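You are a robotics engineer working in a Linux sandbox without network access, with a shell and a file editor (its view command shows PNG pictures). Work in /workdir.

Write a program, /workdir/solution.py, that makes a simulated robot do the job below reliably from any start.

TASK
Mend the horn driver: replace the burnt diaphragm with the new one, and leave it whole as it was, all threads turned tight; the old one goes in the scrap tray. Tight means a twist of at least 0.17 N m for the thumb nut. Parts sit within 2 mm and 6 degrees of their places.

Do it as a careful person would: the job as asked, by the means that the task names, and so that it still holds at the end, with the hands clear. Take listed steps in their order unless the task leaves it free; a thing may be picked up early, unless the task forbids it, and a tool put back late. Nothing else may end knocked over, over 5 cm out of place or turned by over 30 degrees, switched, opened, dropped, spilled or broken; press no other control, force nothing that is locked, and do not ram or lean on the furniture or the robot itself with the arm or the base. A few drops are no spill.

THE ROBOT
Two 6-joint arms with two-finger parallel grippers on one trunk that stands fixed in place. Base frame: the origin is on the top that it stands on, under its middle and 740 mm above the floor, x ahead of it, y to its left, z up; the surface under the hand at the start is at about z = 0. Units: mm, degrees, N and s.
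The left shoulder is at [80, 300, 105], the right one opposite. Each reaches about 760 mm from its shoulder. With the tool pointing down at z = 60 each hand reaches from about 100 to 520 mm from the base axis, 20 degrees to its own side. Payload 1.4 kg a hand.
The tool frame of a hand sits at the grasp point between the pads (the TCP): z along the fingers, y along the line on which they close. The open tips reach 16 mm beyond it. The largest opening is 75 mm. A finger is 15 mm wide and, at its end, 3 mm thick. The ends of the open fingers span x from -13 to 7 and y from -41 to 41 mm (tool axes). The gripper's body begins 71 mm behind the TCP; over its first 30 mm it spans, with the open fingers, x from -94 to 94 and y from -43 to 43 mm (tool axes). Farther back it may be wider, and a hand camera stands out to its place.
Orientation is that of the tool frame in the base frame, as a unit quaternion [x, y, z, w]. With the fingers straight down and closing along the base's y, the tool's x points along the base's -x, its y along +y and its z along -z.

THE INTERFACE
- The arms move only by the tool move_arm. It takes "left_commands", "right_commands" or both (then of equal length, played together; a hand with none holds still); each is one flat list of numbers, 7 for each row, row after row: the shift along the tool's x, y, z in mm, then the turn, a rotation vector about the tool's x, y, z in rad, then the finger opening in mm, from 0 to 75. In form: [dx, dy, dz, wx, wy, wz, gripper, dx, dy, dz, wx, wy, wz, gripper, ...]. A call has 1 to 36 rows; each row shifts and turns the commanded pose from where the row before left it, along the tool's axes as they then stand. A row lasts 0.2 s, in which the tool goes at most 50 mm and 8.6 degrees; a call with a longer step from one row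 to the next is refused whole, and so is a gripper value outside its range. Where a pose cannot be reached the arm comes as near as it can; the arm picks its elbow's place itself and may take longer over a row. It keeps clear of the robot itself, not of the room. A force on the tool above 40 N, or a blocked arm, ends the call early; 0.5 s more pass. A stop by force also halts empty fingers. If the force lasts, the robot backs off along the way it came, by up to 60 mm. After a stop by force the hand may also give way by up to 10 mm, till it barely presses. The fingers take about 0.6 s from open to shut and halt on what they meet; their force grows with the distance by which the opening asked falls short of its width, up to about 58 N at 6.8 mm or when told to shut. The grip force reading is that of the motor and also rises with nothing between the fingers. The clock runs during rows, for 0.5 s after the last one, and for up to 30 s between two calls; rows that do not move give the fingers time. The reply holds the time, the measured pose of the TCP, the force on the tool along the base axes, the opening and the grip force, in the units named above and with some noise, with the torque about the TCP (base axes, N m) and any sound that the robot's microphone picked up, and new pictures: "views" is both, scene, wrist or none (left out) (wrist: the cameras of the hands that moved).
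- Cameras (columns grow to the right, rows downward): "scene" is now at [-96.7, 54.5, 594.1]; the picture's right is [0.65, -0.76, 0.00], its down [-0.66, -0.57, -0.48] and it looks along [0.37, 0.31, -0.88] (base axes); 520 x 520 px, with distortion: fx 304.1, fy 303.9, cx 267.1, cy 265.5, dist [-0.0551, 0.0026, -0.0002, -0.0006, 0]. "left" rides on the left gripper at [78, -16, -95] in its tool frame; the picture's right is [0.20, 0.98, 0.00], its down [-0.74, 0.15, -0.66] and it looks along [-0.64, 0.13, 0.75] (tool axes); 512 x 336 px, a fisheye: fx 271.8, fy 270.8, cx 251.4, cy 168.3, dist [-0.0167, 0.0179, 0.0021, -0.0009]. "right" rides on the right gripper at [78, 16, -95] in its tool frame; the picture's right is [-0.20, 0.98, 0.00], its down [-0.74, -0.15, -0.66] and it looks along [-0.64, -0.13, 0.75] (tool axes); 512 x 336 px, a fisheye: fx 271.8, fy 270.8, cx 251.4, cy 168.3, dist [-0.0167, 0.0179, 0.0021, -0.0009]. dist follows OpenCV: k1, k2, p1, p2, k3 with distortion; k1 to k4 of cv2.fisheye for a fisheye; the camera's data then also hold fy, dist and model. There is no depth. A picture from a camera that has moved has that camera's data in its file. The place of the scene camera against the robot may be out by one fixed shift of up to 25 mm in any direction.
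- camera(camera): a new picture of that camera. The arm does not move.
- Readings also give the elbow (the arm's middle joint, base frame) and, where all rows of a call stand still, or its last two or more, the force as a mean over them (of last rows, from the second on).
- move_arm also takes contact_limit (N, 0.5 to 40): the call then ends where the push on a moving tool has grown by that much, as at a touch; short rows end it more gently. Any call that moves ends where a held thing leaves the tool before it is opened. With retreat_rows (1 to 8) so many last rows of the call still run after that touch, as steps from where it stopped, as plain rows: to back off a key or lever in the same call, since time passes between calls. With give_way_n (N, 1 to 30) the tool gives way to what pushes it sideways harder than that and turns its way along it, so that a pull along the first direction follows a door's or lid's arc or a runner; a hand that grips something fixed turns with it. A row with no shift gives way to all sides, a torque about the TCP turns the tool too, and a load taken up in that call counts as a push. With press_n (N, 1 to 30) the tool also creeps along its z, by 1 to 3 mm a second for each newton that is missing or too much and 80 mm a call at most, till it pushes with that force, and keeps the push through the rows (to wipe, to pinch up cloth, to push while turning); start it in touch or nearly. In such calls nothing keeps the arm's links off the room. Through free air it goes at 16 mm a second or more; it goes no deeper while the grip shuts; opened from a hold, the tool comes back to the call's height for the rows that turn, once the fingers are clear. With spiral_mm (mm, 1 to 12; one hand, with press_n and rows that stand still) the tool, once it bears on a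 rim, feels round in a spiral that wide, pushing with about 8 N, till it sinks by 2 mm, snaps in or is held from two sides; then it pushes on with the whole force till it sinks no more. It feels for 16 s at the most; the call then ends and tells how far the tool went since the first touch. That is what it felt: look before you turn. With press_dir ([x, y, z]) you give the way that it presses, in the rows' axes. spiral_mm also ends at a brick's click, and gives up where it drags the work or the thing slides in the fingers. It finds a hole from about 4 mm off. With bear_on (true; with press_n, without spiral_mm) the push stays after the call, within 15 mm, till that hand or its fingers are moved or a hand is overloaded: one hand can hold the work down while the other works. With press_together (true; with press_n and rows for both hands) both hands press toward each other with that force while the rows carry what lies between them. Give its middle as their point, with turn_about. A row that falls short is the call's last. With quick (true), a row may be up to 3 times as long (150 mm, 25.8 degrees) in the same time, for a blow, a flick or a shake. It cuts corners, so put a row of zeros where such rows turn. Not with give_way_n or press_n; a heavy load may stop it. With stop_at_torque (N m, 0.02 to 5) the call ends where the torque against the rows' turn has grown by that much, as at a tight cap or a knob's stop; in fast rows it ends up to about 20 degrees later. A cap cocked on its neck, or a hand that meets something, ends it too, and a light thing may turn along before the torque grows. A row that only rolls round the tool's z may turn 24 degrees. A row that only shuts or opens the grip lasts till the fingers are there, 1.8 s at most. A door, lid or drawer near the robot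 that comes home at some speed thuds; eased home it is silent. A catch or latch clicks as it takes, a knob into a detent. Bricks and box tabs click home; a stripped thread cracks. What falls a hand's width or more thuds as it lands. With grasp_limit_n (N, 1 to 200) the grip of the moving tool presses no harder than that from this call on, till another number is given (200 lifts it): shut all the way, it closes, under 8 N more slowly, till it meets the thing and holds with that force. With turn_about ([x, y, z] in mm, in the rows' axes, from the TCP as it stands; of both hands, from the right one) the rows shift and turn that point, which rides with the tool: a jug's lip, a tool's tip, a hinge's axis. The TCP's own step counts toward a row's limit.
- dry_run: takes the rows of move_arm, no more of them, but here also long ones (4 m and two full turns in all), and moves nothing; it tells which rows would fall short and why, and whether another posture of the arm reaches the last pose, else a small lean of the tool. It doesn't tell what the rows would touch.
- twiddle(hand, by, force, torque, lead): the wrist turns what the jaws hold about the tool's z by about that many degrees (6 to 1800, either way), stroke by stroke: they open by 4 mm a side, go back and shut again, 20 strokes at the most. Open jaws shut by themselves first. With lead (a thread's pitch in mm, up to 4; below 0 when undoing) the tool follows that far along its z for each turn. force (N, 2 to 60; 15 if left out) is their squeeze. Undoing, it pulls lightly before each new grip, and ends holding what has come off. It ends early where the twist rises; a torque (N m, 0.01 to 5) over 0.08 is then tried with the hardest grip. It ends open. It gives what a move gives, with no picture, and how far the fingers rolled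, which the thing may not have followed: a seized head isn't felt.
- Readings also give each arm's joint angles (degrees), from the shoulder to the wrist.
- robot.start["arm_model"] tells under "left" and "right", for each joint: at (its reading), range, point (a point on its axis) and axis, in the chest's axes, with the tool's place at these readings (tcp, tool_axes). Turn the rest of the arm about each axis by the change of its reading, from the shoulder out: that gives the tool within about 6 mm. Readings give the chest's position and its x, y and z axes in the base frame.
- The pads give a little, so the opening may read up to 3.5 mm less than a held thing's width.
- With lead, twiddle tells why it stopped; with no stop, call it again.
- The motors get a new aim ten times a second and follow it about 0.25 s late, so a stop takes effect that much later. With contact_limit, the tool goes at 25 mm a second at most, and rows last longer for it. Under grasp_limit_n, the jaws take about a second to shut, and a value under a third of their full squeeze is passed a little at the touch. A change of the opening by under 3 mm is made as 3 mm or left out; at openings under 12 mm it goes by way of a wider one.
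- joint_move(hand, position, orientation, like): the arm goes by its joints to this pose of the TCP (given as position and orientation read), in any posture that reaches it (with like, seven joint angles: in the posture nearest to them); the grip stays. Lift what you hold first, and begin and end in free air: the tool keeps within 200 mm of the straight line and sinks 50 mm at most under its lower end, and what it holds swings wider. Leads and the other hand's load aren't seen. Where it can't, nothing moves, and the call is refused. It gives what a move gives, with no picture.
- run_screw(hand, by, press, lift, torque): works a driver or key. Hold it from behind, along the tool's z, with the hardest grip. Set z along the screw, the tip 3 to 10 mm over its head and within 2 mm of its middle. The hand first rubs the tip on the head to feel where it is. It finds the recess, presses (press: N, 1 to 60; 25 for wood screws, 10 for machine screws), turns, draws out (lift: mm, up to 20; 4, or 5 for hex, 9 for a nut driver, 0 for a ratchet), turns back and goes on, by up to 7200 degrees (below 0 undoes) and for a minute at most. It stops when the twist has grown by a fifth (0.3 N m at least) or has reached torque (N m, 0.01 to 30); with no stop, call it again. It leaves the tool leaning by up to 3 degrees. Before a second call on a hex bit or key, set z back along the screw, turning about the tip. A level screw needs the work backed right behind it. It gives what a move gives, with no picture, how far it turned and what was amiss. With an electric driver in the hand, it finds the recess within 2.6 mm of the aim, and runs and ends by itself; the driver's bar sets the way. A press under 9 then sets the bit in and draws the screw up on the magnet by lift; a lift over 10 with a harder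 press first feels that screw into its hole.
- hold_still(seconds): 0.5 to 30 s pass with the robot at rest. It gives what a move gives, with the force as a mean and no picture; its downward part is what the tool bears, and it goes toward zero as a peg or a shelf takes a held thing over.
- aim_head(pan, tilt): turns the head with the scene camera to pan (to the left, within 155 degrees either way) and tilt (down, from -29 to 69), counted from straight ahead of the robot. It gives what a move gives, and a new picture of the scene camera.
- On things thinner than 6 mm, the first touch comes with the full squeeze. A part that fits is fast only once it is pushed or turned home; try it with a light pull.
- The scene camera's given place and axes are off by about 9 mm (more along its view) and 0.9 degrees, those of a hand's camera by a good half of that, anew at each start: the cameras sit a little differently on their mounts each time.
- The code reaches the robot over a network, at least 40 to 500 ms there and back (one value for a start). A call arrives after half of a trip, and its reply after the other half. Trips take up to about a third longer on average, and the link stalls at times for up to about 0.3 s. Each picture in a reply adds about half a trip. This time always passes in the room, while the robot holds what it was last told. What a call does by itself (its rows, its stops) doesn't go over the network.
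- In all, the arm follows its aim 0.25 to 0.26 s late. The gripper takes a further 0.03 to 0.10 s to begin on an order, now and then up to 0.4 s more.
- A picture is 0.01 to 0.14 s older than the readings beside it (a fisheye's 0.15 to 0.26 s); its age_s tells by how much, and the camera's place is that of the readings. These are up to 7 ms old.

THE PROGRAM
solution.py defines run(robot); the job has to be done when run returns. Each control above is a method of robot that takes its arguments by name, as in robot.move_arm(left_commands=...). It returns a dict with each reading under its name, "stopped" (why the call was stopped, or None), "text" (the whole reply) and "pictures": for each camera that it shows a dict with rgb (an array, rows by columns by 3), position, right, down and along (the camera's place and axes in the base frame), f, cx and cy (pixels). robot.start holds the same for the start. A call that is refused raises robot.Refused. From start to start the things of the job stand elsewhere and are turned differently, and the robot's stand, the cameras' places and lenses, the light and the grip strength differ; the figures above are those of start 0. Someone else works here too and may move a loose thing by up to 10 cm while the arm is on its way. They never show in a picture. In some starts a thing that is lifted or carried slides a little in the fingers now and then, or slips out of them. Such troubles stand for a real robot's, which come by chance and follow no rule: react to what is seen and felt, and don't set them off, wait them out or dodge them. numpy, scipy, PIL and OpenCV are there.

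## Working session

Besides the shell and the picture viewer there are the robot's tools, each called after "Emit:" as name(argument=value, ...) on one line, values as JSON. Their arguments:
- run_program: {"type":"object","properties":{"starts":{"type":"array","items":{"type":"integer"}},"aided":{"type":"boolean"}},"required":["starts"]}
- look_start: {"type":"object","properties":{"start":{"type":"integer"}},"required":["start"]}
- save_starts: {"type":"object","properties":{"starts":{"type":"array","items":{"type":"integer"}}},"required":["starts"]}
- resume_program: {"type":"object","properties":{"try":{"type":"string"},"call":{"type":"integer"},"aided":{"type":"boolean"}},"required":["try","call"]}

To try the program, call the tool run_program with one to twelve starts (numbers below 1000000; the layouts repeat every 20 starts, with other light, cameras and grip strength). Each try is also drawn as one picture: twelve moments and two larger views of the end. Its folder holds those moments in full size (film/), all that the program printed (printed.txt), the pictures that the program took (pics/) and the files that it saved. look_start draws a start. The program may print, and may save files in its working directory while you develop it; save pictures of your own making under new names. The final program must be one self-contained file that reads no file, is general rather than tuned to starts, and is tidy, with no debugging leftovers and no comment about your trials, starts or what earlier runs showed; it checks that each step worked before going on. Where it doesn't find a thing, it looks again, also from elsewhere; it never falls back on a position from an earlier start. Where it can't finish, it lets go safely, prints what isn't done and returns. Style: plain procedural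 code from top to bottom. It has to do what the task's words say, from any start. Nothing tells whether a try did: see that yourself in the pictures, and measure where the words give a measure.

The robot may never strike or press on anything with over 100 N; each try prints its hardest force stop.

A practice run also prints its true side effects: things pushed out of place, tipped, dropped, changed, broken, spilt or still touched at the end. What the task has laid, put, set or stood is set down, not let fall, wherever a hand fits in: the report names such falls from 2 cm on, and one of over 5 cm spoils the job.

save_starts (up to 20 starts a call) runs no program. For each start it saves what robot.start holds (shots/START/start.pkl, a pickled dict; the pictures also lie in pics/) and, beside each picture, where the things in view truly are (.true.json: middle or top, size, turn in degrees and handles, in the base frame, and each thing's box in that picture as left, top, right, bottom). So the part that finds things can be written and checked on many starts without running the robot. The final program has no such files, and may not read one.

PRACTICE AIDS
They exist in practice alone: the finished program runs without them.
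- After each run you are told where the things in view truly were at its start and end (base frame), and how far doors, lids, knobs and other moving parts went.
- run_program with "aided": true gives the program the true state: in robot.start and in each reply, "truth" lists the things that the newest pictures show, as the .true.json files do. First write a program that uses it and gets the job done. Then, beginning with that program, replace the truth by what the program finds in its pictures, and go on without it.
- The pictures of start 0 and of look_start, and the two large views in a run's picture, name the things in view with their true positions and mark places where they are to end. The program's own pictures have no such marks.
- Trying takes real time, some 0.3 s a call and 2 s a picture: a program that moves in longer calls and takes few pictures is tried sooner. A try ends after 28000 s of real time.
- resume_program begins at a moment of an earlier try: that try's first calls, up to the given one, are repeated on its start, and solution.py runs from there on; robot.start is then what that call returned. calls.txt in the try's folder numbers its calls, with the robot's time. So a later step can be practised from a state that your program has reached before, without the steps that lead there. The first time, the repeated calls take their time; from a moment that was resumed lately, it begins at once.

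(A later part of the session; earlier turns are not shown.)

```bash
cd /workdir && cat src/e_see.py src/f_handle.py
```

```text
# ---------------------------------------------------------------- knowing where things are
# A part is either fitted, and then sits at its seat in the driver's frame, or held, or lies at its pose.

def new_job(robot):
    nuts = [dict(NUT, fitted=True, pose=None, seat=frame([x, y, HOME_Z])) for x, y in STUDS]
    cap = dict(CAP, fitted=True, pose=None, seat=frame([0, 0, PLATE_Z]))
    burnt = dict(BURNT, fitted=True, pose=None, seat=frame([0, 0, PLATE_Z - 6]))
    new = dict(NEW, fitted=False, pose=None, seat=burnt['seat'])
    return {'robot': robot, 'arms': [new_arm(robot, 'left'), new_arm(robot, 'right')], 'arm': None,
            'nuts': nuts, 'cap': cap, 'burnt': burnt, 'new': new, 'parts': nuts + [cap, burnt, new],
            'driver': None, 'driver seen': False, 'tray': None, 'scene shift': np.zeros(3), 'board': None}


def pose_of(job, part):
    return job['driver'] @ part['seat'] if part['fitted'] else part['pose']


def driver_shape(job, without=None):
    fitted = [part for part in job['parts'] if part['fitted'] and part is not without]
    return MAGNET + [drum for part in fitted for drum in moved(part['shape'], *part['seat'][:3, 3])]


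def standing(job, without=None):
    """Shapes and poses of all that is known to stand about."""
    held = [arm['held'] for arm in job['arms']] + [without]
    things = [(part['shape'], part['pose']) for part in job['parts']
              if not part['fitted'] and part['pose'] is not None and not any(part is other for other in held)]
    things += [(part['shape'], part['spot']) for part in job['parts'] if 'spot' in part and part is not without]
    if job['tray'] is not None:
        things.append(([(0, 0, 0.6 * TRAY['side'], 0, TRAY['rim'], '')], frame([*job['tray'][:2], 0])))
    return things + [(driver_shape(job, without), job['driver'])]


def scene_views(job):
    """Pictures of the scene camera and its poses: as the head stands, then turned to either side."""
    robot = job['robot']
    for pan in (None, 30, -10, 65, -50):
        reply = robot.camera(camera='scene') if pan is None else robot.aim_head(pan=pan, tilt=58)
        pic = dict(reply['pictures']['scene'])
        yield pic, frame(job['scene shift']) @ camera_pose(pic)


def go_home(arm):
    if norm(tool(arm)[:2, 3] - arm['home'][:2]) > 30:
        travel(arm, arm['home'], heading(arm, arm['home']))


def go_over(job, arm, place, yaw=None):
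    """Send the other hand out of the way and this one over place."""
    for other in job['arms']:
        if other is not arm:
            go_home(other)
    travel(arm, place, heading(arm, place) if yaw is None else yaw)
    if not arm['calibrated'] and not arm['held']:
        calibrate(arm)


def see_held(arm, pic):
    """Measure whether the held part has slid in the fingers; gives what it covers in the picture."""
    part = arm['held']
    if not part:
        return []
    guess, pivot = inv(arm['mount']) @ arm['hold'], (0, 0, part['top'])
    pose, share = fit(pic, part['shape'], guess, [0.8, 0.8, 1.5, 2, 2, 2], 8, pivot=pivot)
    if share < 0.6:
        wide = fit(pic, part['shape'], guess, [4, 4, 6, 10, 10, 10], 30, pivot=pivot)
        pose, share = wide if wide[1] > share + 0.1 else (pose, share)
    shift = norm(project(pic, apply(pose, pivot)) - project(pic, apply(guess, pivot)))
    if share > 0.45 and (shift > 1 or gap(pose, guess)[1] > (0.5 if part['symmetry'] else 2)):
        arm['hold'] = arm['mount'] @ pose
    return [(part['shape'], pose)]


def see_driver(job, without=None):
    """Take a picture and learn from it where the hand is against the driver."""
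    arm = job['arm']
    pic = picture(arm)
    covers = see_held(arm, pic)
    if without:
        covers.append((without['shape'], inv(camera(arm)) @ pose_of(job, without)))
    guess = inv(camera(arm)) @ job['driver']
    pose, share = fit(pic, driver_shape(job, without), guess, [4, 4, 3, 1.5, 1.5, 2], 14, covers, (0, 0, 80), 8)
    distance, angle = gap(pose @ frame([0, 0, 80]), guess @ frame([0, 0, 80]))
    if share < 0.55 or distance > 12 or angle > 8:
        job['driver seen'] = False
        raise Mishap('the driver is not where it was')
    learn(arm, job['driver'] @ inv(pose) @ inv(arm['mount']))
    return pic


def driver_in(job, pic, view, middle, span, near):
    """The driver's pose in a picture, or None."""
    mark, foot = (CAP, PLATE_Z) if job['cap']['fitted'] else ({'top': PLATE_Z, 'radius': 67.4, 'colour': 'bright'}, 0)
    axes = np.eye(3) if job['driver'] is None else job['driver'][:3, :3]
    slack = [8, 8, 8, 3, 3, 3] if near else [4, 4, 15, 1, 1, 3]
    for place in circles(pic, view, mark, foot, middle, span):
        guess = inv(view) @ frame([*place[:2], 0], axes)
        pose, share = fit(pic, driver_shape(job), guess, slack, 10 * near, see_held(job['arm'], pic) if near else [],
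                          (0, 0, 80), 60)
        if share > 0.6:
            return view @ pose
    return None


def grounded(pose):
    return frame([*apply(pose, [0, 0, 80])[:2], 0], levelled(pose)[:3, :3])


def find_driver(job):
    """Find the driver from the head, then closely with the hand that is nearer to it."""
    first = job['board'] is None
    for pic, view in scene_views(job):
        rough = driver_in(job, pic, view, WORK_AREA, 450, False)
        if rough is None:
            for arm in job['arms']:
                go_home(arm)
            continue
        rough = job['driver'] = grounded(rough)
        arm = job['arm'] = job['arm'] or min(job['arms'], key=lambda arm: norm(rough[:2, 3] - arm['base']))
        go_over(job, arm, rough[:3, 3])
        close = driver_in(job, picture(arm), camera(arm), rough[:3, 3], 100, True)
        if close is None:
            continue
        job['driver'] = frame(grounded(close)[:3, 3], (rough if first else grounded(close))[:3, :3])
        learn(arm, job['driver'] @ inv(close) @ tool(arm))
        if first:
            job['scene shift'] = job['driver'][:3, 3] - rough[:3, 3]
            view = frame(job['scene shift']) @ view
            job['board'] = bare_board(pic, view, job['driver'], driver_shape(job))
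        job['driver seen'] = True
        return
    raise Mishap('the driver was not found')


def postures(part, place):
    """Guesses of how a part may lie at place, with their slack."""
    yield frame(place), [5, 5, 4, 3, 3, 3]
    if part['colour'] == 'bright':
        for way in np.radians(np.arange(0, 360, 60)):
            axes = turn([30 * math.cos(way), 30 * math.sin(way), 0])
            yield frame(place + [0, 0, part['top'] - 4] - axes[:, 2] * part['top'], axes), [8, 8, 8, 12, 12, 3]


def part_in(job, arm, part, middle, span):
    """The pose of a loose part within span of middle, from a new picture of this hand, or None."""
    pic, best = picture(arm), (0.55, None)
    view = camera(arm)
    covers = [(shape, inv(view) @ pose) for shape, pose in standing(job, part) if shape[0][5] or len(shape) > 1]
    others = [pose_of(job, other) for other in job['parts'] if other is not part and other['name'] == part['name']]
    for foot in (BOARD_Z, 0.0, PLATE_Z):
        for place in circles(pic, view, part, foot, middle, span):
            for guess, slack in postures(part, place):
                pose, share = fit(pic, part['shape'], inv(view) @ guess, slack, 6, covers, (0, 0, part['top']),
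                                  part['symmetry'] / 2)
                taken = any(other is not None and gap(other, view @ pose)[0] < 18 for other in others)
                if share > best[0] and not taken and coloured(pic, part, pose) > 0.25:
                    best = share, view @ pose
                if best[0] > 0.72:
                    return best[1]
    return best[1]


def places_to_look(job, part):
    last = None if part['pose'] is None else part['pose'][:3, 3]
    if last is not None:
        yield last
    for pic, view in scene_views(job):
        yield from circles(pic, view, part, BOARD_Z, WORK_AREA if last is None else last, 400 if last is None else 200)[:2]
    middle = job['driver'][:3, 3] if last is None else last
    for radius, count in ((100, 6), (220, 10)):
        for way in np.linspace(0, 2 * np.pi, count, endpoint=False):
            yield middle + [radius * math.cos(way), radius * math.sin(way), 0]


def arm_for(job, place, spare=0):
    """The working arm if it reaches place, else the other, else None."""
    arms = sorted(job['arms'], key=lambda arm: arm is not job['arm'])
    return next((arm for arm in arms if ceiling(arm, place) >= 75 + spare), None)


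def locate(job, part):
    """Find a loose part; gives the arm whose hand is then over it."""
    tried = []
    for place in places_to_look(job, part):
        for _ in range(3):
            arm = arm_for(job, place)
            if not arm or any(arm is other and norm(place[:2] - there[:2]) < 25 for other, there in tried):
                break
            tried.append((arm, place))
            go_over(job, arm, place)
            pose = part_in(job, arm, part, place, 120)
            if pose is None:
                break
            part['pose'] = pose
            if norm(pose[:2, 3] - place[:2]) < 40 and arm_for(job, pose[:3, 3], -25):
                return arm
            place = pose[:3, 3]
    raise Mishap('the %s was not found' % part['name'])


def see_part(job, arm, part):
    """Take a picture and correct the pose of a loose part under the hand."""
    pic = picture(arm)
    view = camera(arm)
    pose, share = fit(pic, part['shape'], inv(view) @ part['pose'], [5, 5, 2, 3, 3, 2], 16, (), (0, 0, part['top']),
                      4 * bool(part['symmetry']))
    if share < 0.5:
        raise Mishap('the %s is not where it was' % part['name'])
    part['pose'] = view @ pose


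def see_seated(job, part, slack):
    """How a fitted part sits against its seat."""
    pic = see_driver(job, part)
    view = inv(camera(job['arm']))
    guess = view @ pose_of(job, part)
    pose, share = fit(pic, part['shape'], guess, slack, 8, [(driver_shape(job, part)[len(MAGNET):], view @ job['driver'])]
                      if part['name'] == NUT['name'] else (), (0, 0, part['top']))
    if share < 0.45:
        part.update(pose=pose_of(job, part), fitted=False)
        raise Mishap('the %s is not on its seat' % part['name'])
    return inv(guess) @ pose


def find_tray(job):
    for pic, view in scene_views(job):
        job['tray'] = tray_in(pic, view, WORK_AREA, 550)
        if job['tray'] is not None:
            return
        place = job['driver'][:3, 3] + [0, -math.copysign(130, job['arm']['base'][1]), 0]
        if ceiling(job['arm'], place) > 100:
            go_over(job, job['arm'], place)
    raise Mishap('the scrap tray was not found')


# ---------------------------------------------------------------- picking up and putting down

def hand_points(opening):
    """Points on the fingers and on the gripper's body, in the tool's frame."""
    fingers = [(x, side * (opening / 2 + y), z)
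               for z, back, thick in ((15, -7, 3), (0, -18, 5), (-15, -30, 8), (-30, -43, 13), (-45, -56, 20))
               for x in np.linspace(back, 8, 4) for y in (0, thick) for side in (1, -1)]
    return np.array(fingers + [(x, y, -71) for x in np.linspace(-94, 94, 9) for y in (-43, 0, 43)])


def clearance(things, points):
    """How near these points come to any of the things."""
    nearest = 99.0
    for shape, pose in things:
        local = apply(inv(pose), points)
        for x, y, r, _, high, _ in shape:
            nearest = min(nearest, np.maximum(np.hypot(local[:, 0] - x, local[:, 1] - y) - r, local[:, 2] - high).min())
    return nearest


def best_turn(job, arm, part, pose, hold, angles):
    """The part's pose, turned about its axis so that the hand that holds it there is freest."""
    things, points = standing(job, part), hand_points(part['opening'])

    def cost(turned):
        hand = turned @ inv(hold)
        there = apply(hand, points)
        slant = abs(hand[2, 1]) * 200 + max(0, 4 - there[:, 2].min()) * 20
        return 8 * max(0, 12 - clearance(things, there)) + 0.3 * abs(twist(arm, hand)) + slant

    for turned in sorted((pose @ about_z(angle) for angle in angles), key=cost):
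        if reaches(arm, turned @ inv(hold)) and abs(twist(arm, turned @ inv(hold))) < 95:
            return turned
    raise Mishap('the hand cannot reach the %s' % part['name'])


def take_hold(arm, part, pose):
    set_grip(arm, 0, part['force'])
    hold = inv(tool(arm)) @ pose
    hold[1, 3] = 0
    arm.update(held=part, hold=hold)
    if not holding(arm):
        arm['held'] = None
        raise Mishap('the fingers missed the %s' % part['name'])
    part.update(pose=pose, fitted=False)


def grasp(job, arm, part):
    """Take a part from its seat or from where it lies, and lift it."""
    def where():
        pose = pose_of(job, part)
        return pose if lean(pose) > 5 else levelled(pose)

    hold = inv(frame([0, 0, part['hold']], DOWN))
    grip = inv(where()) @ best_turn(job, arm, part, where(), hold, range(0, 360, 15)) @ inv(hold)
    arm['grip'] = part['opening']
    go_over(job, arm, (where() @ frame([0, 0, 30]) @ grip)[:3, 3], yaw_of(where() @ grip))
    for height, within in ((45, 6), (24, 3), (0, 1.5)):
        above = where() @ frame([0, 0, height]) @ grip
        if above[2, 3] < tool(arm)[2, 3]:
            move(arm, above, within)
        if part['fitted']:
            see_driver(job)
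        else:
            see_part(job, arm, part)
    move(arm, where() @ grip, 1.5, 3)
    take_hold(arm, part, pose_of(job, part))
    see_held(arm, picture(arm))
    rise(arm)


def free_spot(job, part, near, arms):
    """A pose on the bare board, close to near, with room for the part and in reach of these arms."""
    grid, bare = job['board']
    free = bare.copy()
    for shape, pose in standing(job, part):
        for x, y, r, _, _, _ in shape:
            free[np.linalg.norm(grid - apply(pose, [x, y, 0])[:2], axis=2) < r + 4] = 0
    room = 3 * cv2.distanceTransform(free, cv2.DIST_L2, 5)
    height = np.min([np.interp(np.linalg.norm(grid - arm['base'], axis=2), RADII, arm['ceilings'], 0, 0) for arm in arms], 0)
    cost = np.linalg.norm(grid - near[:2], axis=2) + (TRAVEL_Z - height) + 1e4 * ((height < 85) | (free == 0))
    options = []
    for angle in range(0, part['symmetry'] or 1, 30):
        spare = room - part['radius'] - 24
        for x, y, r, _, _, _ in part['shape']:
            u, v = np.round(apply(about_z(angle), [x, y, 0])[:2] / 3).astype(int)
            spare = np.minimum(spare, np.roll(room, (-v, -u), (0, 1)) - r - 12)
        (cell, merit), = peaks(8 * np.minimum(spare, 0) - cost, 1, 1)
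        options.append((merit, angle, cell))
    merit, angle, cell = max(options)
    if merit < -1e4:
        raise Mishap('there is no room for the %s' % part['name'])
    return frame([*grid[cell], BOARD_Z]) @ about_z(angle)


def let_go(arm):
    part = arm['held']
    part['pose'] = levelled(tool(arm) @ arm['hold'])
    play(arm, [[0, 0, -2.5, 0, 0, 0]])
    arm['held'] = None
    set_grip(arm, part['opening'] - 4)


def put_down(arm, pose):
    """Stand the held part at pose. Where it doesn't meet the ground at that height, lift it again."""
    move(arm, raised(pose, 14) @ inv(arm['hold']), 3)
    see_held(arm, picture(arm))
    move(arm, raised(pose, 8) @ inv(arm['hold']), 2.5, 3)
    level = 5 if arm['offsets'].any() else 9
    landed = abs(lower(arm, pose @ inv(arm['hold']), 2, level + 1)) < level
    if landed:
        let_go(arm)
    else:
        rise(arm)
    return landed


def set_aside(job, arm, arms=None):
    """Stand the held part on a free place of the board."""
    part = arm['held']
    for _ in range(4):
        spot = part.pop('spot', None)
        if spot is None:
            spot = free_spot(job, part, (tool(arm) if arms is None else job['driver'])[:3, 3], arms or [arm])
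        spot = best_turn(job, arm, part, spot, arm['hold'], range(0, 360, part['symmetry'] or 15))
        goal = spot @ inv(arm['hold'])
        go_over(job, arm, goal[:3, 3], yaw_of(goal))
        if put_down(arm, spot):
            see_part(job, arm, part)
            rise(arm)
            return
        grid, bare = job['board']
        bare[np.linalg.norm(grid - spot[:2, 3], axis=2) < 20] = 0
    raise Mishap('no place was found for the %s' % part['name'])


def within_reach(job, part):
    """Find a loose part; where only the other hand reaches it, that hand passes it on over the board."""
    for _ in range(3):
        arm = locate(job, part)
        if arm is job['arm']:
            return
        grasp(job, arm, part)
        set_aside(job, arm, job['arms'])
    raise Mishap('the %s stays out of reach' % part['name'])


def pick_up(job, part):
    arm = job['arm']
    if arm['held'] is part:
        return
    if not part['fitted']:
        within_reach(job, part)
    grasp(job, arm, part)


def lay_in_tray(job):
    arm = job['arm']
    for _ in range(5):
        if job['tray'] is None:
            find_tray(job)
        place = job['tray']
        go_over(job, arm, place)
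        for height in (None, 75, 40):
            if height:
                spot = best_turn(job, arm, arm['held'], frame([*place[:2], TRAY['floor']]), arm['hold'], range(0, 360, 15))
                move(arm, raised(spot, min(height, ceiling(arm, place) - 45)) @ inv(arm['hold']), 3)
            pic = picture(arm)
            job['tray'] = tray_in(pic, camera(arm), place, 180)
            if job['tray'] is None or norm(job['tray'] - place) > 30:
                break
            place = job['tray'] if height != 40 else place
        else:
            if put_down(arm, frame([*place[:2], TRAY['floor']], spot[:3, :3])):
                rise(arm)
                return
    raise Mishap('the burnt diaphragm could not be laid in the tray')


def bring_to_seat(job, part, lift, wrist, shift):
    """Bring the held part over its seat, lift above its home, and feel it down; gives how far it stays up."""
    arm = job['arm']
    place = (job['driver'] @ part['seat'])[:3, 3]
    angle = heading(arm, place) + wrist - yaw_of(job['driver'] @ part['seat'] @ inv(arm['hold']))
    angle -= wrap(angle, part['symmetry']) if part['symmetry'] else 0

    def goal():
        return frame([*shift, lift]) @ job['driver'] @ part['seat'] @ about_z(angle) @ inv(arm['hold'])

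    go_over(job, arm, goal()[:3, 3], yaw_of(goal()))
    see_driver(job)
    for height, within in ((13, 3), (6, 1.5)):
        move(arm, raised(goal(), part['lead'] + height), within)
        see_driver(job)
    return lower(arm, goal(), part['lead'], 5)


def fit_part(job, part):
    """Put the diaphragm or the cap in its seat, and see that it sits there."""
    pick_up(job, part)
    for shift in SHIFTS:
        if bring_to_seat(job, part, 0, 0, shift) < 3:
            break
    else:
        raise Mishap('the %s does not go into its seat' % part['name'])
    let_go(job['arm'])
    part['fitted'] = True
    move(job['arm'], raised(tool(job['arm']), 20), 6)
    off = see_seated(job, part, [2, 2, 2, 3, 3, 3])
    if norm(apply(off, [0, 0, part['top']]) - [0, 0, part['top']]) > 4 or lean(off) > 5:
        part.update(pose=pose_of(job, part) @ off, fitted=False)
        raise Mishap('the %s sits badly' % part['name'])
```

```bash
cd /workdir && cat src/g_nuts.py src/z_main.py dev/dbg.py dev/build.sh dev/log.sh dev/show.py dev/crop.py dev/lib.py
```

```text
# ---------------------------------------------------------------- the thumb nuts
# The wrist turns them stroke by stroke, at a height where the finger tips clear the cap's hub.

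TURN_Z = 105.5
SWING = 105.0


def arc(job, nut, start, end):
    """Poses of the tool round a nut, from one twist of the wrist to another."""
    place = [*(job['driver'] @ nut['seat'])[:2, 3], TURN_Z]
    twists = np.linspace(start, end, math.ceil(abs(end - start) / 23.5) + 1)
    return [upright(place, heading(job['arm'], place) + angle) for angle in twists]


def reach_round(job, nut, wrist):
    """Bring the open fingers down round a nut that is on its stud."""
    arm = job['arm']
    goal = arc(job, nut, wrist, wrist)[0]
    arm['grip'] = 38
    go_over(job, arm, goal[:3, 3], yaw_of(goal))
    see_driver(job, nut)
    move(arm, raised(goal, 20), 2)
    measure_height(job, nut)
    move(arm, goal, 2)


def measure_height(job, nut):
    nut['seat'][2, 3] += see_seated(job, nut, [0.5, 0.5, 3, 0.5, 0.5, 0.1])[2, 3]
    nut['seat'][2, 3] = np.clip(nut['seat'][2, 3], HOME_Z, FREE_Z)


def swing_to(job, nut, wrist):
    """Open the fingers and turn them round the nut, without it."""
    arm = job['arm']
    arm['grip'] = 38
    for _ in range(3):
        poses = arc(job, nut, twist(arm, tool(arm)), wrist)
        if abs(twist(arm, tool(arm)) - wrist) < 8:
            move(arm, poses[-1], 2, 3)
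            return
        rows = rows_along(arm, poses[1:], 50, 25, arm['meant'])
        if play(arm, still(1) + rows, quick=True, stop_at_torque=0.3):
            see_driver(job, nut)
            move(arm, arc(job, nut, twist(arm, tool(arm)), wrist)[0], 2, 3)
    raise Mishap('the fingers catch on something round the nut')


def stroke(job, nut, way, opening, limit):
    """Grip the nut and turn it, up (way 1) or down (-1). Tells whether the twist rose to the limit."""
    arm = job['arm']
    poses = arc(job, nut, -way * SWING, way * SWING)
    arm['grip'] = opening
    stopped = play(arm, still(1) + rows_along(arm, poses[1:], 50, 25), quick=True, stop_at_torque=limit)
    if reading(arm, 'finger_force') < 5 or reading(arm, 'width') < 20.5:
        raise Mishap('the fingers missed the nut')
    arm['meant'] = None if stopped else poses[-1]
    nut['seat'][2, 3] += (twist(arm, tool(arm)) + way * SWING) / THREAD * (FREE_Z - HOME_Z)
    return stopped


def comes_off(arm):
    """Pull lightly on the gripped nut; where it holds, ease off again."""
    before = tool(arm)[2, 3]
    play(arm, [[0, 0, -8, 0, 0, 0]] * 2)
    if tool(arm)[2, 3] - before > 5:
        return True
    play(arm, [[0, 0, 6.5, 0, 0, 0]] * 2)
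    return False


def unscrew(job, nut):
    arm = job['arm']
    reach_round(job, nut, -SWING)
    for count in range(24):
        swing_to(job, nut, -SWING)
        if count in (0, 2, 7) or count > 12:
            measure_height(job, nut)
            swing_to(job, nut, -SWING)
        near_home = nut['seat'][2, 3] < HOME_Z + 0.5
        last = nut['seat'][2, 3] > FREE_Z - 0.55
        stroke(job, nut, 1, 0 if near_home else 19 if last else 21, 0.7)
        if last:
            hold = inv(tool(arm)) @ job['driver'] @ frame([*nut['seat'][:2, 3], FREE_Z])
            hold[1, 3] = 0
            if comes_off(arm):
                arm.update(held=nut, hold=hold)
                nut.update(fitted=False, pose=tool(arm) @ hold)
                nut['seat'][2, 3] = FREE_Z
                see_held(arm, picture(arm))
                rise(arm)
                return
    raise Mishap('a thumb nut does not come off')


def start_thread(job, nut):
    """Set the nut on its stud and turn it until a light pull shows that it has caught."""
    arm = job['arm']
    pick_up(job, nut)
    nut['seat'][2, 3] = FREE_Z
    for shift in SHIFTS:
        bring_to_seat(job, nut, 0, SWING, shift)
        axis = frame((tool(arm) @ arm['hold'])[:3, 3])
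        poses = [axis @ about_z(-angle) @ inv(axis) @ tool(arm) for angle in np.linspace(0, 2 * SWING, 16)[1:]]
        play(arm, rows_along(arm, poses, 50, 25), quick=True, stop_at_torque=0.25)
        if not comes_off(arm):
            arm['held'], nut['fitted'] = None, True
            nut['seat'][2, 3] -= 0.5
            set_grip(arm, 38)
            return
    raise Mishap('a thumb nut does not catch its thread')


def twist_felt(arm, count, idle=0.0):
    """Turn on in small steps until the twist is well over what counts as tight; gives the twists."""
    twists = []
    while len(twists) < count and (len(twists) < 2 or np.mean(twists[-2:]) < TIGHT + 0.1):
        play(arm, [[0, 0, 0, 0, 0, math.radians(4)]])
        twists.append(reading(arm, 'wrist_torque')[2] - idle)
    return twists


def tighten(job, nut):
    """Gives the twist that the nut bore, less the wrist's own friction."""
    arm = job['arm']
    swing_to(job, nut, 50)
    idle = np.mean(twist_felt(arm, 4)[1:])
    set_grip(arm, 0)
    twists = twist_felt(arm, 14, idle)
    set_grip(arm, 38)
    return float(np.mean(twists[-2:] if len(twists) < 14 else twists[-6:]))


def screw_on(job, nut):
    if nut['fitted']:
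        reach_round(job, nut, SWING)
    else:
        start_thread(job, nut)
    for count in range(24):
        swing_to(job, nut, SWING)
        if count in (0, 5):
            measure_height(job, nut)
            swing_to(job, nut, SWING)
        if stroke(job, nut, -1, 20, 0.14) or nut['seat'][2, 3] < HOME_Z - 0.6:
            swing_to(job, nut, 50)
            measure_height(job, nut)
            if nut['seat'][2, 3] < HOME_Z + 1.3 and tighten(job, nut) > TIGHT + 0.04:
                rise(job['arm'])
                return
    raise Mishap('a thumb nut does not get tight')


# ---------------------------------------------------------------- the job

def lay_out(job, part):
    """Have the new diaphragm within reach, and keep a place on the board for the cap."""
    within_reach(job, part)
    cap = job['cap']
    cap['spot'] = free_spot(job, cap, job['driver'][:3, 3], [job['arm']])


def take_off(job, part):
    if part['fitted'] and part['name'] == NUT['name']:
        unscrew(job, part)
    else:
        pick_up(job, part)
    set_aside(job, job['arm'])


def scrap(job, part):
    if job['tray'] is None:
        find_tray(job)
    pick_up(job, part)
    lay_in_tray(job)


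def back_off(job):
    for arm in job['arms']:
        try:
            if not arm['held'] and arm['grip'] < 30:
                set_grip(arm, min(75, max(reading(arm, 'width') + 14, 38)))
            rise(arm)
            if arm['held'] and arm is not job['arm']:
                set_aside(job, arm, job['arms'])
        except Mishap:
            continue


def attempt(job, step, part):
    """Do a step; after a mishap back off, look again and go on from there."""
    for _ in range(5):
        try:
            if not job['driver seen']:
                find_driver(job)
            step(job, part)
            return True
        except (Mishap, job['robot'].Refused) as mishap:
            print('Trying again:', mishap)
            back_off(job)
    return False


def finish(job):
    """Stand down whatever is still held and take the hands away."""
    for arm in job['arms']:
        try:
            if arm['held']:
                set_aside(job, arm)
            rise(arm)
            go_home(arm)
        except (Mishap, job['robot'].Refused) as mishap:
            print('The %s hand is not clear: %s' % (arm['name'], mishap))


def run(robot):
    job = new_job(robot)
    nuts = list(enumerate(job['nuts'], 1))
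    steps = ([('find the driver and the new diaphragm', lay_out, job['new'])]
             + [('take off thumb nut %d' % number, take_off, nut) for number, nut in nuts]
             + [('take off the back cap', take_off, job['cap']),
                ('lay the burnt diaphragm in the scrap tray', scrap, job['burnt']),
                ('fit the new diaphragm', fit_part, job['new']),
                ('fit the back cap', fit_part, job['cap'])]
             + [('screw on and tighten thumb nut %d' % number, screw_on, nut) for number, nut in nuts[::-1]])
    while steps and attempt(job, *steps[0][1:]):
        steps.pop(0)
    finish(job)
    print('Not done: ' + '; '.join(name for name, _, _ in steps) if steps else 'The horn driver is mended.')

# ======== DEBUG APPENDIX ========
import os as _os, pickle as _pickle, time as _time, traceback as _tb, copy as _copy, zlib as _zlib
_LOG=open('log.txt','w'); _N=[0]; _PICS={}; _SEEN=set(); _T0=_time.time(); _JOB=[None]; _STATES={}; _TRUE={}
def say(*a):
    _LOG.write('[%d] '%_N[0]+' '.join(str(np.round(x,2).tolist()) if isinstance(x,(np.ndarray,float,np.floating)) else str(x) for x in a)+'\n'); _LOG.flush()
class _Rob:
    def __init__(s,r): s._r=r; s.start=r.start; s.Refused=r.Refused; s.truth={}
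    def __getattr__(s,n):
        if n.startswith('__'): raise AttributeError(n)
        f=getattr(s._r,n)
        def g(*a,**k):
            r=f(*a,**k)
            if n=='dry_run': return r
            _N[0]+=1
            h='right' if 'right_commands' in k or k.get('hand')=='right' else 'left'
            o={a:b for a,b in k.items() if 'commands' not in a}
            extra=[l for l in r['text'].split('\n') if l and not l.startswith(('left_','right_','chest','head','time_s','left joints','right joints'))]
            c=np.array(k.get(h+'_commands',[0]*7)).reshape(-1,7)
            say('  .',n[:4],h[0],len(c),np.round(c[:,:3].sum(0),1),int(np.degrees(c[:,5].sum())),'g%d'%c[-1,6],' '.join('%s=%s'%(a[:5],b) for a,b in o.items()),'t',r.get('time_s'),r.get(h+'_position'),'F',r.get(h+'_wrist_force'),'M',r.get(h+'_wrist_torque'),'w',r.get(h+'_width'),r.get(h+'_finger_force'),'j',(r.get(h+'_joint angles') or [0]*7)[4::2],r['stopped'] or '',' | '.join(extra)[:400])
            if any(w in ' '.join(extra).lower() for w in ('sound','thud','crack','heard')) or (r['stopped'] and 'torque' not in r['stopped']): say('!!',r['stopped'],' | '.join(extra)[:300])
            for p in r.get('pictures',{}).values():
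                p['call']=_N[0];_PICS.setdefault(_N[0],[p,[]])
            if r.get('truth'):
                s.truth=r['truth']
                now={'%s %d,%d,%d t%s y%d'%(t['name'][:8],*t['centre'],t.get('tilt'),t.get('yaw')) for t in r['truth'] if any(w in t['name'] for w in ('nut','cap','diaph','magnet')) or t['name']=='scrap tray'}
                if now-_SEEN: say('  truth',sorted(now-_SEEN))
                _SEEN.clear(); _SEEN.update(now)
            return r
        return g
_fit=fit
def fit(pic,shape,guess,slack,search=0,covers=(),pivot=(0,0,0),spin=0):
    pose,q=_fit(pic,shape,guess,slack,search,covers,pivot,spin)
    e=_PICS.setdefault(pic.get('call',0),[None,[]]);e[0]={k:v for k,v in pic.items() if k not in('tone','edges')};e[1].append((shape,guess,pose,q,list(covers),slack,search,pivot,spin))
    d=inv(guess)@pose
    say('  fit n=%d'%len(shape),'q',q,'d',np.round(apply(d,pivot)-pivot,1),np.round(turn_of(d[:3,:3]),1))
    return pose,q
def _brief(x):
    if isinstance(x,dict): return x.get('name','') if 'name' in x else ''
    if isinstance(x,np.ndarray) and x.shape==(4,4): return '%s/%s'%(np.round(x[:3,3],1).tolist(),int(min(lean(x),180-lean(x))))
    if isinstance(x,(np.ndarray,float,np.floating)): return np.round(x,2).tolist()
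    if isinstance(x,(list,tuple)): return [_brief(v) for v in x][:16]
    return getattr(x,'__name__',x)
def _trace(name,after=None):
    f=globals().get(name)
    if not f: return
    def g(*a,**k):
        if name=='attempt':
            job=a[0];_JOB[0]=job;r=job['robot'];job['robot']=None
            for arm in job['arms']: arm['robot']=None;arm['reply']={k:v for k,v in arm['reply'].items() if k!='pictures'}
            _STATES[_N[0]]=(_pickle.dumps(job),len(_STATES)+_SKIP[1]);job['robot']=r
            for arm in job['arms']: arm['robot']=r
            say('==== STEP',a[1].__name__,a[2]['name'])
        try: r=f(*a,**k)
        except Mishap as m: say('<'+name,'MISHAP',m); raise
        say('<'+name,*[b for b in map(_brief,a[1:3]) if b not in('',)],'->',_brief(r),*(after(*a) if after else []))
        return r
    globals()[name]=g
_SKIP=[0,0]
for _n in ('attempt','find_driver','locate','part_in','free_spot','put_down','bring_to_seat','tighten','twist_felt','comes_off','tray_in','see_seated','lower','stand_up','turn_over'): _trace(_n)
_trace('calibrate',lambda arm:[arm['name'],arm['calibrated'],arm['mount'][:3,3]])
_trace('measure_height',lambda job,nut:[nut['seat'][2,3]])
_trace('take_hold',lambda arm,*a:[arm['hold'][:3,3],'tcp',tool(arm)[:3,3]])
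_trace('let_go',lambda arm:[arm['hold'][:3,3],'tcp',tool(arm)[:3,3]])
_held=see_held
def see_held(arm,pic):
    h=arm['hold'];r=_held(arm,pic)
    if r and h is not arm['hold']: say('hold',_brief(arm['hold']))
    return r
_print=print
def print(*a): say('PRINT',*a);_print(*a)
_run=run
def run(robot):
    try:
        rob=_Rob(robot)
        if RESUME:
            global new_job,attempt
            blob,k=_pickle.load(open('/workdir/runs/%s/states.pkl'%RESUME[0],'rb'))[RESUME[1]];job=_pickle.loads(blob);job['robot']=rob;_N[0]=RESUME[1];_SKIP[:]=k,k
            for arm in job['arms']: arm['robot']=rob
            new_job=lambda r:job;_att=attempt
            def attempt(*a):
                if _SKIP[0]: _SKIP[0]-=1;return True
                return _att(*a)
            if 'experiment' in globals(): return experiment(job)
        _run(rob)
    except Exception: _print(_tb.format_exc()[-900:]); say(_tb.format_exc())
    finally:
        say('real time',_time.time()-_T0);_pickle.dump(_STATES,open('states.pkl','wb'))
        for e in _PICS.values():
            e[0]={k:v for k,v in e[0].items() if k not in('tone','edges')}
        _pickle.dump(_PICS,open('fits.pkl','wb'))
#!/bin/bash
# usage: build.sh clean | build.sh [RUN CALL [experiment.py]]
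cd /workdir
if [ "$1" = clean ]; then cat src/[a-z]_*.py > solution.py
else cat src/[a-z]_*.py $3 dev/dbg.py > solution.py
  if [ -n "$1" ]; then echo "RESUME=('$1',$2)" >> solution.py; else echo "RESUME=None" >> solution.py; fi
fi
python3 -m py_compile solution.py
#!/bin/bash
# usage: log.sh RUN [from to]  (high-level lines; with from/to all lines of those calls)
f=/workdir/runs/$1/log.txt
if [ -z "$2" ]; then grep -v "^\[[0-9]*\]   " $f | cut -c1-${W:-170}; else awk -F'[][]' -v a=$2 -v b=$3 '$2>=a && $2<=b' $f | sed 's/, /,/g' | cut -c1-${W:-190}; fi
exec(open('/workdir/dev/lib.py').read())
# show.py run call,call,... [scale] [crop] [cols]
a=sys.argv[1:];F=pickle.load(open(f'/workdir/runs/{a[0]}/fits.pkl','rb'))
calls=[int(c) for c in a[1].split(',')] if a[1]!='all' else sorted(F)
sc=float(a[2]) if len(a)>2 else 1.5
crop=[int(v) for v in a[3].split(',')] if len(a)>3 and a[3]!='-' else None
ims=[]
for c in calls:
    c=min(F,key=lambda k:abs(k-c));pic,fits=F[c]
    cols=[(0,255,0),(255,255,0),(0,255,255),(255,0,255),(255,128,0)]
    ims.append(draw(pic,[(over(pic,f[0],f[2],f[4]),cols[i%5]) for i,f in enumerate(fits)] if not os.environ.get('RAW') else [],sc,crop,text='%d: '%c+' '.join('%.2f'%f[3] for f in fits)))
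save(ims,cols=int(a[4]) if len(a)>4 else 2)
exec(open('/workdir/dev/lib.py').read())
# crop.py run id,id scale crop cols   (id = number of picture file, with optional :cam)
a=sys.argv[1:];sc=float(a[2]) if len(a)>2 else 1.5
crop=[int(v) for v in a[3].split(',')] if len(a)>3 and a[3]!='-' else None
ims=[]
for c in a[1].split(','):
    f=sorted(glob.glob(f'/workdir/runs/{a[0]}/pics/{c.zfill(3)}*.png'))[0]
    ims.append(draw(load(f),[],sc,crop,text=os.path.basename(f)))
save(ims,cols=int(a[4]) if len(a)>4 else 2)
import glob,pickle,json,sys,os
for f in sorted(glob.glob('/workdir/src/[a-x]_*.py')): exec(open(f).read())
def load(path):
    d=json.load(open(path.replace('.png','.json')))
    d['rgb']=cv2.imread(path)[:,:,::-1].copy()
    for k in ('position','right','down','along','dist'): d[k]=np.array(d[k],float)
    return d
def nominal(hand):
    s=1 if hand=='left' else -1
    R=np.array([[s*.2031,.9791,0],[-.7383,s*.1532,-.6569],[-.6432,s*.1334,.754]]).T
    return frame([78,-16*s,-95.5],Rotation.from_matrix(R).as_matrix())
def draw(pic,uvs,scale=3,crop=None,gamma=.7,text=None):
    im=(255*(pic['rgb']/255.)**gamma).astype('uint8')
    im=cv2.resize(im,None,fx=scale,fy=scale,interpolation=cv2.INTER_CUBIC)
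    for uv,col in uvs:
        for u,v in np.asarray(uv).reshape(-1,2):
            if abs(u)<2000 and abs(v)<2000: cv2.circle(im,(int(((u+.5)*scale-.5)*8),int(((v+.5)*scale-.5)*8)),6,col,-1,cv2.LINE_AA,3)
    if crop: im=np.ascontiguousarray(im[int(crop[1]*scale):int(crop[3]*scale),int(crop[0]*scale):int(crop[2]*scale)])
    if text: cv2.putText(im,text,(4,14),0,.5,(255,255,0),1,cv2.LINE_AA)
    return im
def save(ims,path='/workdir/pics/a.png',cols=2):
    h=max(i.shape[0] for i in ims);w=max(i.shape[1] for i in ims)
    W=np.zeros((h*((len(ims)+cols-1)//cols),w*cols,3),'uint8')
    for k,i in enumerate(ims): W[k//cols*h:k//cols*h+i.shape[0],k%cols*w:k%cols*w+i.shape[1]]=i
    cv2.imwrite(path,W[:,:,::-1])
def over(pic,shape,pose,covers=()): return project(pic,apply(pose,visible_outline(pic,shape,pose,covers)[0]))
def ba(data,mk,G,keys,iters=4,reach=2):
    """data: list of [pic, pose, covers]; refine geometry G[keys] and the poses."""
    from scipy.optimize import least_squares
    for it in range(iters):
        ms=[]
        for pic,pose,covers in data:
            sh=mk(G);eye=inv(pose)[:3,3];P,Tn=outline(sh,eye)
            ok=in_sight(pic,apply(pose,P))&~behind_drums(P,eye,sh,-.3)
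            for cover,where in covers: ok&=~behind_drums(apply(inv(where)@pose,P),inv(where)[:3,3],cover,1.5)
            # numeric derivative of points by geometry, through drum ids
            ids=np.concatenate([[k]*len(outline([d],eye)[0]) for k,d in enumerate(sh) if d[5].strip('s') or (d[5] and math.hypot(eye[0]-d[0],eye[1]-d[1])>1.5*d[2])])
            P,Tn,ids=P[ok],Tn[ok],ids[ok];uv,n=pixels_and_normals(pic,pose,P,Tn);off,st=nearest_edges(pic,uv,n,reach)
            D=np.array([d[:5] for d in sh],float)[ids];u=(P[:,:2]-D[:,:2])/D[:,2:3];t=(P[:,2]-D[:,3])/(D[:,4]-D[:,3])
            ms.append((ids,u,t,uv+off[:,None]*n,n,np.clip(st/12,0,1)))
        def f(x):
            g=dict(G);g.update(zip(keys,x));A=np.array([d[:5] for d in mk(g)],float);out=[]
            for i,(d,(ids,u,t,q,n,w)) in enumerate(zip(data,ms)):
                D=A[ids];P=np.c_[D[:,:2]+u*D[:,2:3],D[:,3]+t*(D[:,4]-D[:,3])]
                out.append(w*((project(d[0],apply(nudged(d[1],x[len(keys)+6*i:][:6],np.zeros(3)),P))-q)*n).sum(1))
            return np.r_[np.concatenate(out),.05*x[len(keys):]]
        s=least_squares(f,np.r_[[G[k] for k in keys],np.zeros(6*len(data))],loss='cauchy',f_scale=.4,max_nfev=12)
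        G.update(zip(keys,s.x));print({k:round(float(G[k]),2) for k in keys},round(np.median(np.abs(s.fun)),3))
        for i,d in enumerate(data): d[1]=nudged(d[1],s.x[len(keys)+6*i:][:6],np.zeros(3))
```

```bash
cd /workdir && dev/log.sh 013_start1 | tail -50; echo; dev/log.sh 013_start4 | tail -60; ls runs/013_start4
```

```text
[62] ==== STEP take_off thumb nut
[67] <see_seated thumb nut [0.5, 0.5, 3, 0.5, 0.5, 0.1] -> [0.1, 0.1, 0.3]/0
[67] <measure_height thumb nut -> None 73.34
[70] <see_seated thumb nut [0.5, 0.5, 3, 0.5, 0.5, 0.1] -> [0.1, 0.1, -0.1]/0
[70] <measure_height thumb nut -> None 73.28
[76] <see_seated thumb nut [0.5, 0.5, 3, 0.5, 0.5, 0.1] -> [0.2, 0.2, 0.1]/0
[76] <measure_height thumb nut -> None 74.5
[87] <see_seated thumb nut [0.5, 0.5, 3, 0.5, 0.5, 0.1] -> [0.2, 0.2, -0.1]/0
[87] <measure_height thumb nut -> None 77.29
[94] <comes_off -> False
[99] <comes_off -> True
[100] hold [-0.3, -0.2, 29.0]/1
[101] <free_spot thumb nut [225.09, 106.97, 134.34] -> [222.0, 32.0, 16.0]/0
[112] <lower [222.0, 32.8, 44.9]/1 2 -> -0.68
[114] <let_go -> None [-0.3, -0.23, 28.95] tcp [222.08, 31.34, 44.17]
[114] <put_down [222.0, 32.0, 16.0]/0 -> True
[116] <attempt take_off thumb nut -> True
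[116] ==== STEP take_off thumb nut
[120] <see_seated thumb nut [0.5, 0.5, 3, 0.5, 0.5, 0.1] -> [0.2, 0.0, 0.2]/0
[120] <measure_height thumb nut -> None 73.18
[123] <see_seated MISHAP the thumb nut is not on its seat
[123] <measure_height MISHAP the thumb nut is not on its seat
[123] PRINT Trying again: the thumb nut is not on its seat
[126] <part_in left thumb nut -> [303.9, 159.4, 72.6]/0
[126] <locate thumb nut -> left
[134] <take_hold thumb nut [301.8, 155.8, 74.2]/1 -> None [-0.51, 0.0, 28.04] tcp [301.22, 155.67, 102.23]
[135] hold [-0.7, -0.5, 28.1]/1
[137] !! stopped in row 2 (left hand): the held thing left the tool; the commanded pose is now the measured one stopped in row 2 (left hand): the held thing left the tool
[137] PRINT Trying again: the thumb nut slipped out of the fingers
[140] <part_in left thumb nut -> [348.1, 148.1, 15.3]/0
[142] <part_in left thumb nut -> [307.4, 153.1, 73.3]/0
[145] <part_in left thumb nut -> [222.9, 23.6, 0.1]/0
[145] <locate thumb nut -> left
[148] PRINT Trying again: the thumb nut is not where it was
[151] <part_in left thumb nut -> None
[154] <part_in left thumb nut -> [310.5, 150.8, 72.6]/0
[156] <part_in left thumb nut -> [306.9, 155.4, 73.9]/0
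[156] <locate thumb nut -> left
[164] <take_hold thumb nut [306.8, 154.2, 74.1]/1 -> None [0.37, 0.0, 27.1] tcp [306.88, 154.68, 101.18]
[167] !! stopped in row 2 (left hand): the held thing left the tool; the commanded pose is now the measured one stopped in row 2 (left hand): the held thing left the tool
[167] PRINT Trying again: the thumb nut slipped out of the fingers
[170] <part_in left thumb nut -> [308.2, 155.0, 73.3]/1
[170] <locate thumb nut -> left
[179] <take_hold thumb nut [308.0, 153.1, 74.1]/1 -> None [0.11, 0.0, 27.42] tcp [308.11, 153.11, 101.48]
[180] hold [0.8, -0.2, 27.9]/1
[182] !! stopped in row 2 (left hand): the held thing left the tool; the commanded pose is now the measured one stopped in row 2 (left hand): the held thing left the tool
[182] PRINT Trying again: the thumb nut slipped out of the fingers
[183] <attempt take_off thumb nut -> False
[184] PRINT Not done: take off thumb nut 2; take off thumb nut 3; take off the back cap; lay the burnt diaphragm in the scrap tray; fit the new diaphragm; fit the back ca
[184] real time 390.29

[70] <see_seated thumb nut [0.5, 0.5, 3, 0.5, 0.5, 0.1] -> [-0.1, -0.0, -0.3]/0
[70] <measure_height thumb nut -> None 73.0
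[76] <see_seated thumb nut [0.5, 0.5, 3, 0.5, 0.5, 0.1] -> [-0.0, 0.1, -0.1]/0
[76] <measure_height thumb nut -> None 74.05
[87] <see_seated thumb nut [0.5, 0.5, 3, 0.5, 0.5, 0.1] -> [-0.1, 0.1, -0.1]/0
[87] <measure_height thumb nut -> None 76.83
[95] <comes_off -> True
[96] hold [0.1, -0.1, 27.6]/1
[97] <free_spot thumb nut [307.91, 356.28, 134.43] -> [356.9, 387.3, 16.0]/0
[115] <lower [356.2, 387.0, 43.6]/1 2 -> -0.58
[117] <let_go -> None [0.06, -0.1, 27.64] tcp [358.32, 387.66, 42.85]
[117] <put_down [356.9, 387.3, 16.0]/0 -> True
[119] <attempt take_off thumb nut -> True
[119] ==== STEP take_off thumb nut
[125] <see_seated thumb nut [0.5, 0.5, 3, 0.5, 0.5, 0.1] -> [0.1, -0.0, -0.4]/0
[125] <measure_height thumb nut -> None 73.0
[128] <see_seated thumb nut [0.5, 0.5, 3, 0.5, 0.5, 0.1] -> [0.0, -0.1, -0.2]/0
[128] <measure_height thumb nut -> None 73.0
[134] <see_seated thumb nut [0.5, 0.5, 3, 0.5, 0.5, 0.1] -> [0.1, -0.1, -0.2]/0
[134] <measure_height thumb nut -> None 74.0
[145] <see_seated thumb nut [0.5, 0.5, 3, 0.5, 0.5, 0.1] -> [0.0, 0.1, 0.0]/0
[145] <measure_height thumb nut -> None 76.91
[153] <comes_off -> True
[154] hold [0.2, 0.4, 27.0]/1
[155] <free_spot thumb nut [307.23, 260.45, 134.15] -> [392.9, 270.3, 16.0]/0
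[174] <lower [392.3, 270.0, 43.0]/1 2 -> -0.79
[176] <let_go -> None [0.16, 0.38, 27.02] tcp [391.53, 270.13, 40.21]
[176] <put_down [392.9, 270.3, 16.0]/0 -> True
[178] <attempt take_off thumb nut -> True
[178] ==== STEP take_off back cap
[186] <take_hold back cap [281.9, 309.3, 68.0]/0 -> None [-0.32, 0.0, 24.02] tcp [281.45, 310.11, 92.02]
[201] <lower [323.5, 192.2, 40.0]/0 2 -> 0.5
[203] <let_go -> None [-0.32, 0.0, 24.02] tcp [323.17, 192.22, 37.49]
[203] <put_down [323.9, 192.3, 16.0]/0 -> True
[205] <attempt take_off back cap -> True
[205] ==== STEP scrap burnt diaphragm
[206] <tray_in [-93.9, 71.0, 619.3]/43 [300.0, 0.0, 0.0] -> None
[208] <tray_in [-95.8, 43.5, 598.7]/31 [300.0, 0.0, 0.0] -> None
[210] <tray_in [-85.4, -16.3, 598.7]/31 [300.0, 0.0, 0.0] -> [269.0, 464.0, 36.0]
[218] <take_hold burnt diaphragm [281.9, 309.3, 62.0]/0 -> None [-0.49, 0.0, 23.28] tcp [281.39, 309.39, 85.28]
[221] PRINT Trying again: the burnt diaphragm slipped out of the fingers
[225] <part_in left burnt diaphragm -> [234.5, 470.5, 20.4]/0
[225] <locate burnt diaphragm -> left
[237] !! stopped in row 1 (left hand): the force on the tool passed its limit at 44 N (the readings are from after the stop); the commanded pose is now the measured one s
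[237] PRINT Trying again: stopped in row 1 (left hand): the force on the tool passed its limit at 44 N (the readings are from after the stop); the commanded pose is now t
[241] <part_in left burnt diaphragm -> [233.0, 471.0, 19.8]/0
[241] <locate burnt diaphragm -> left
[253] !! stopped in row 1 (left hand): the force on the tool passed its limit at 44 N (the readings are from after the stop); the commanded pose is now the measured one s
[253] PRINT Trying again: stopped in row 1 (left hand): the force on the tool passed its limit at 44 N (the readings are from after the stop); the commanded pose is now t
[257] <part_in left burnt diaphragm -> [230.8, 471.9, 19.6]/0
[257] <locate burnt diaphragm -> left
[269] !! stopped in row 1 (left hand): the force on the tool passed its limit at 42 N (the readings are from after the stop); the commanded pose is now the measured one s
[269] PRINT Trying again: stopped in row 1 (left hand): the force on the tool passed its limit at 42 N (the readings are from after the stop); the commanded pose is now t
[273] <part_in left burnt diaphragm -> [232.5, 473.1, 19.9]/0
[273] <locate burnt diaphragm -> left
[286] !! stopped in row 1 (left hand): the force on the tool passed its limit at 47 N (the readings are from after the stop); the commanded pose is now the measured one s
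[286] PRINT Trying again: stopped in row 1 (left hand): the force on the tool passed its limit at 47 N (the readings are from after the stop); the commanded pose is now t
[288] <attempt scrap burnt diaphragm -> False
[289] PRINT Not done: lay the burnt diaphragm in the scrap tray; fit the new diaphragm; fit the back cap; screw on and tighten thumb nut 3; screw on and tighten thumb nut
[289] real time 669.23
calls.txt
film
film.png
fits.pkl
log.txt
pics
printed.txt
solution.py
states.pkl
```

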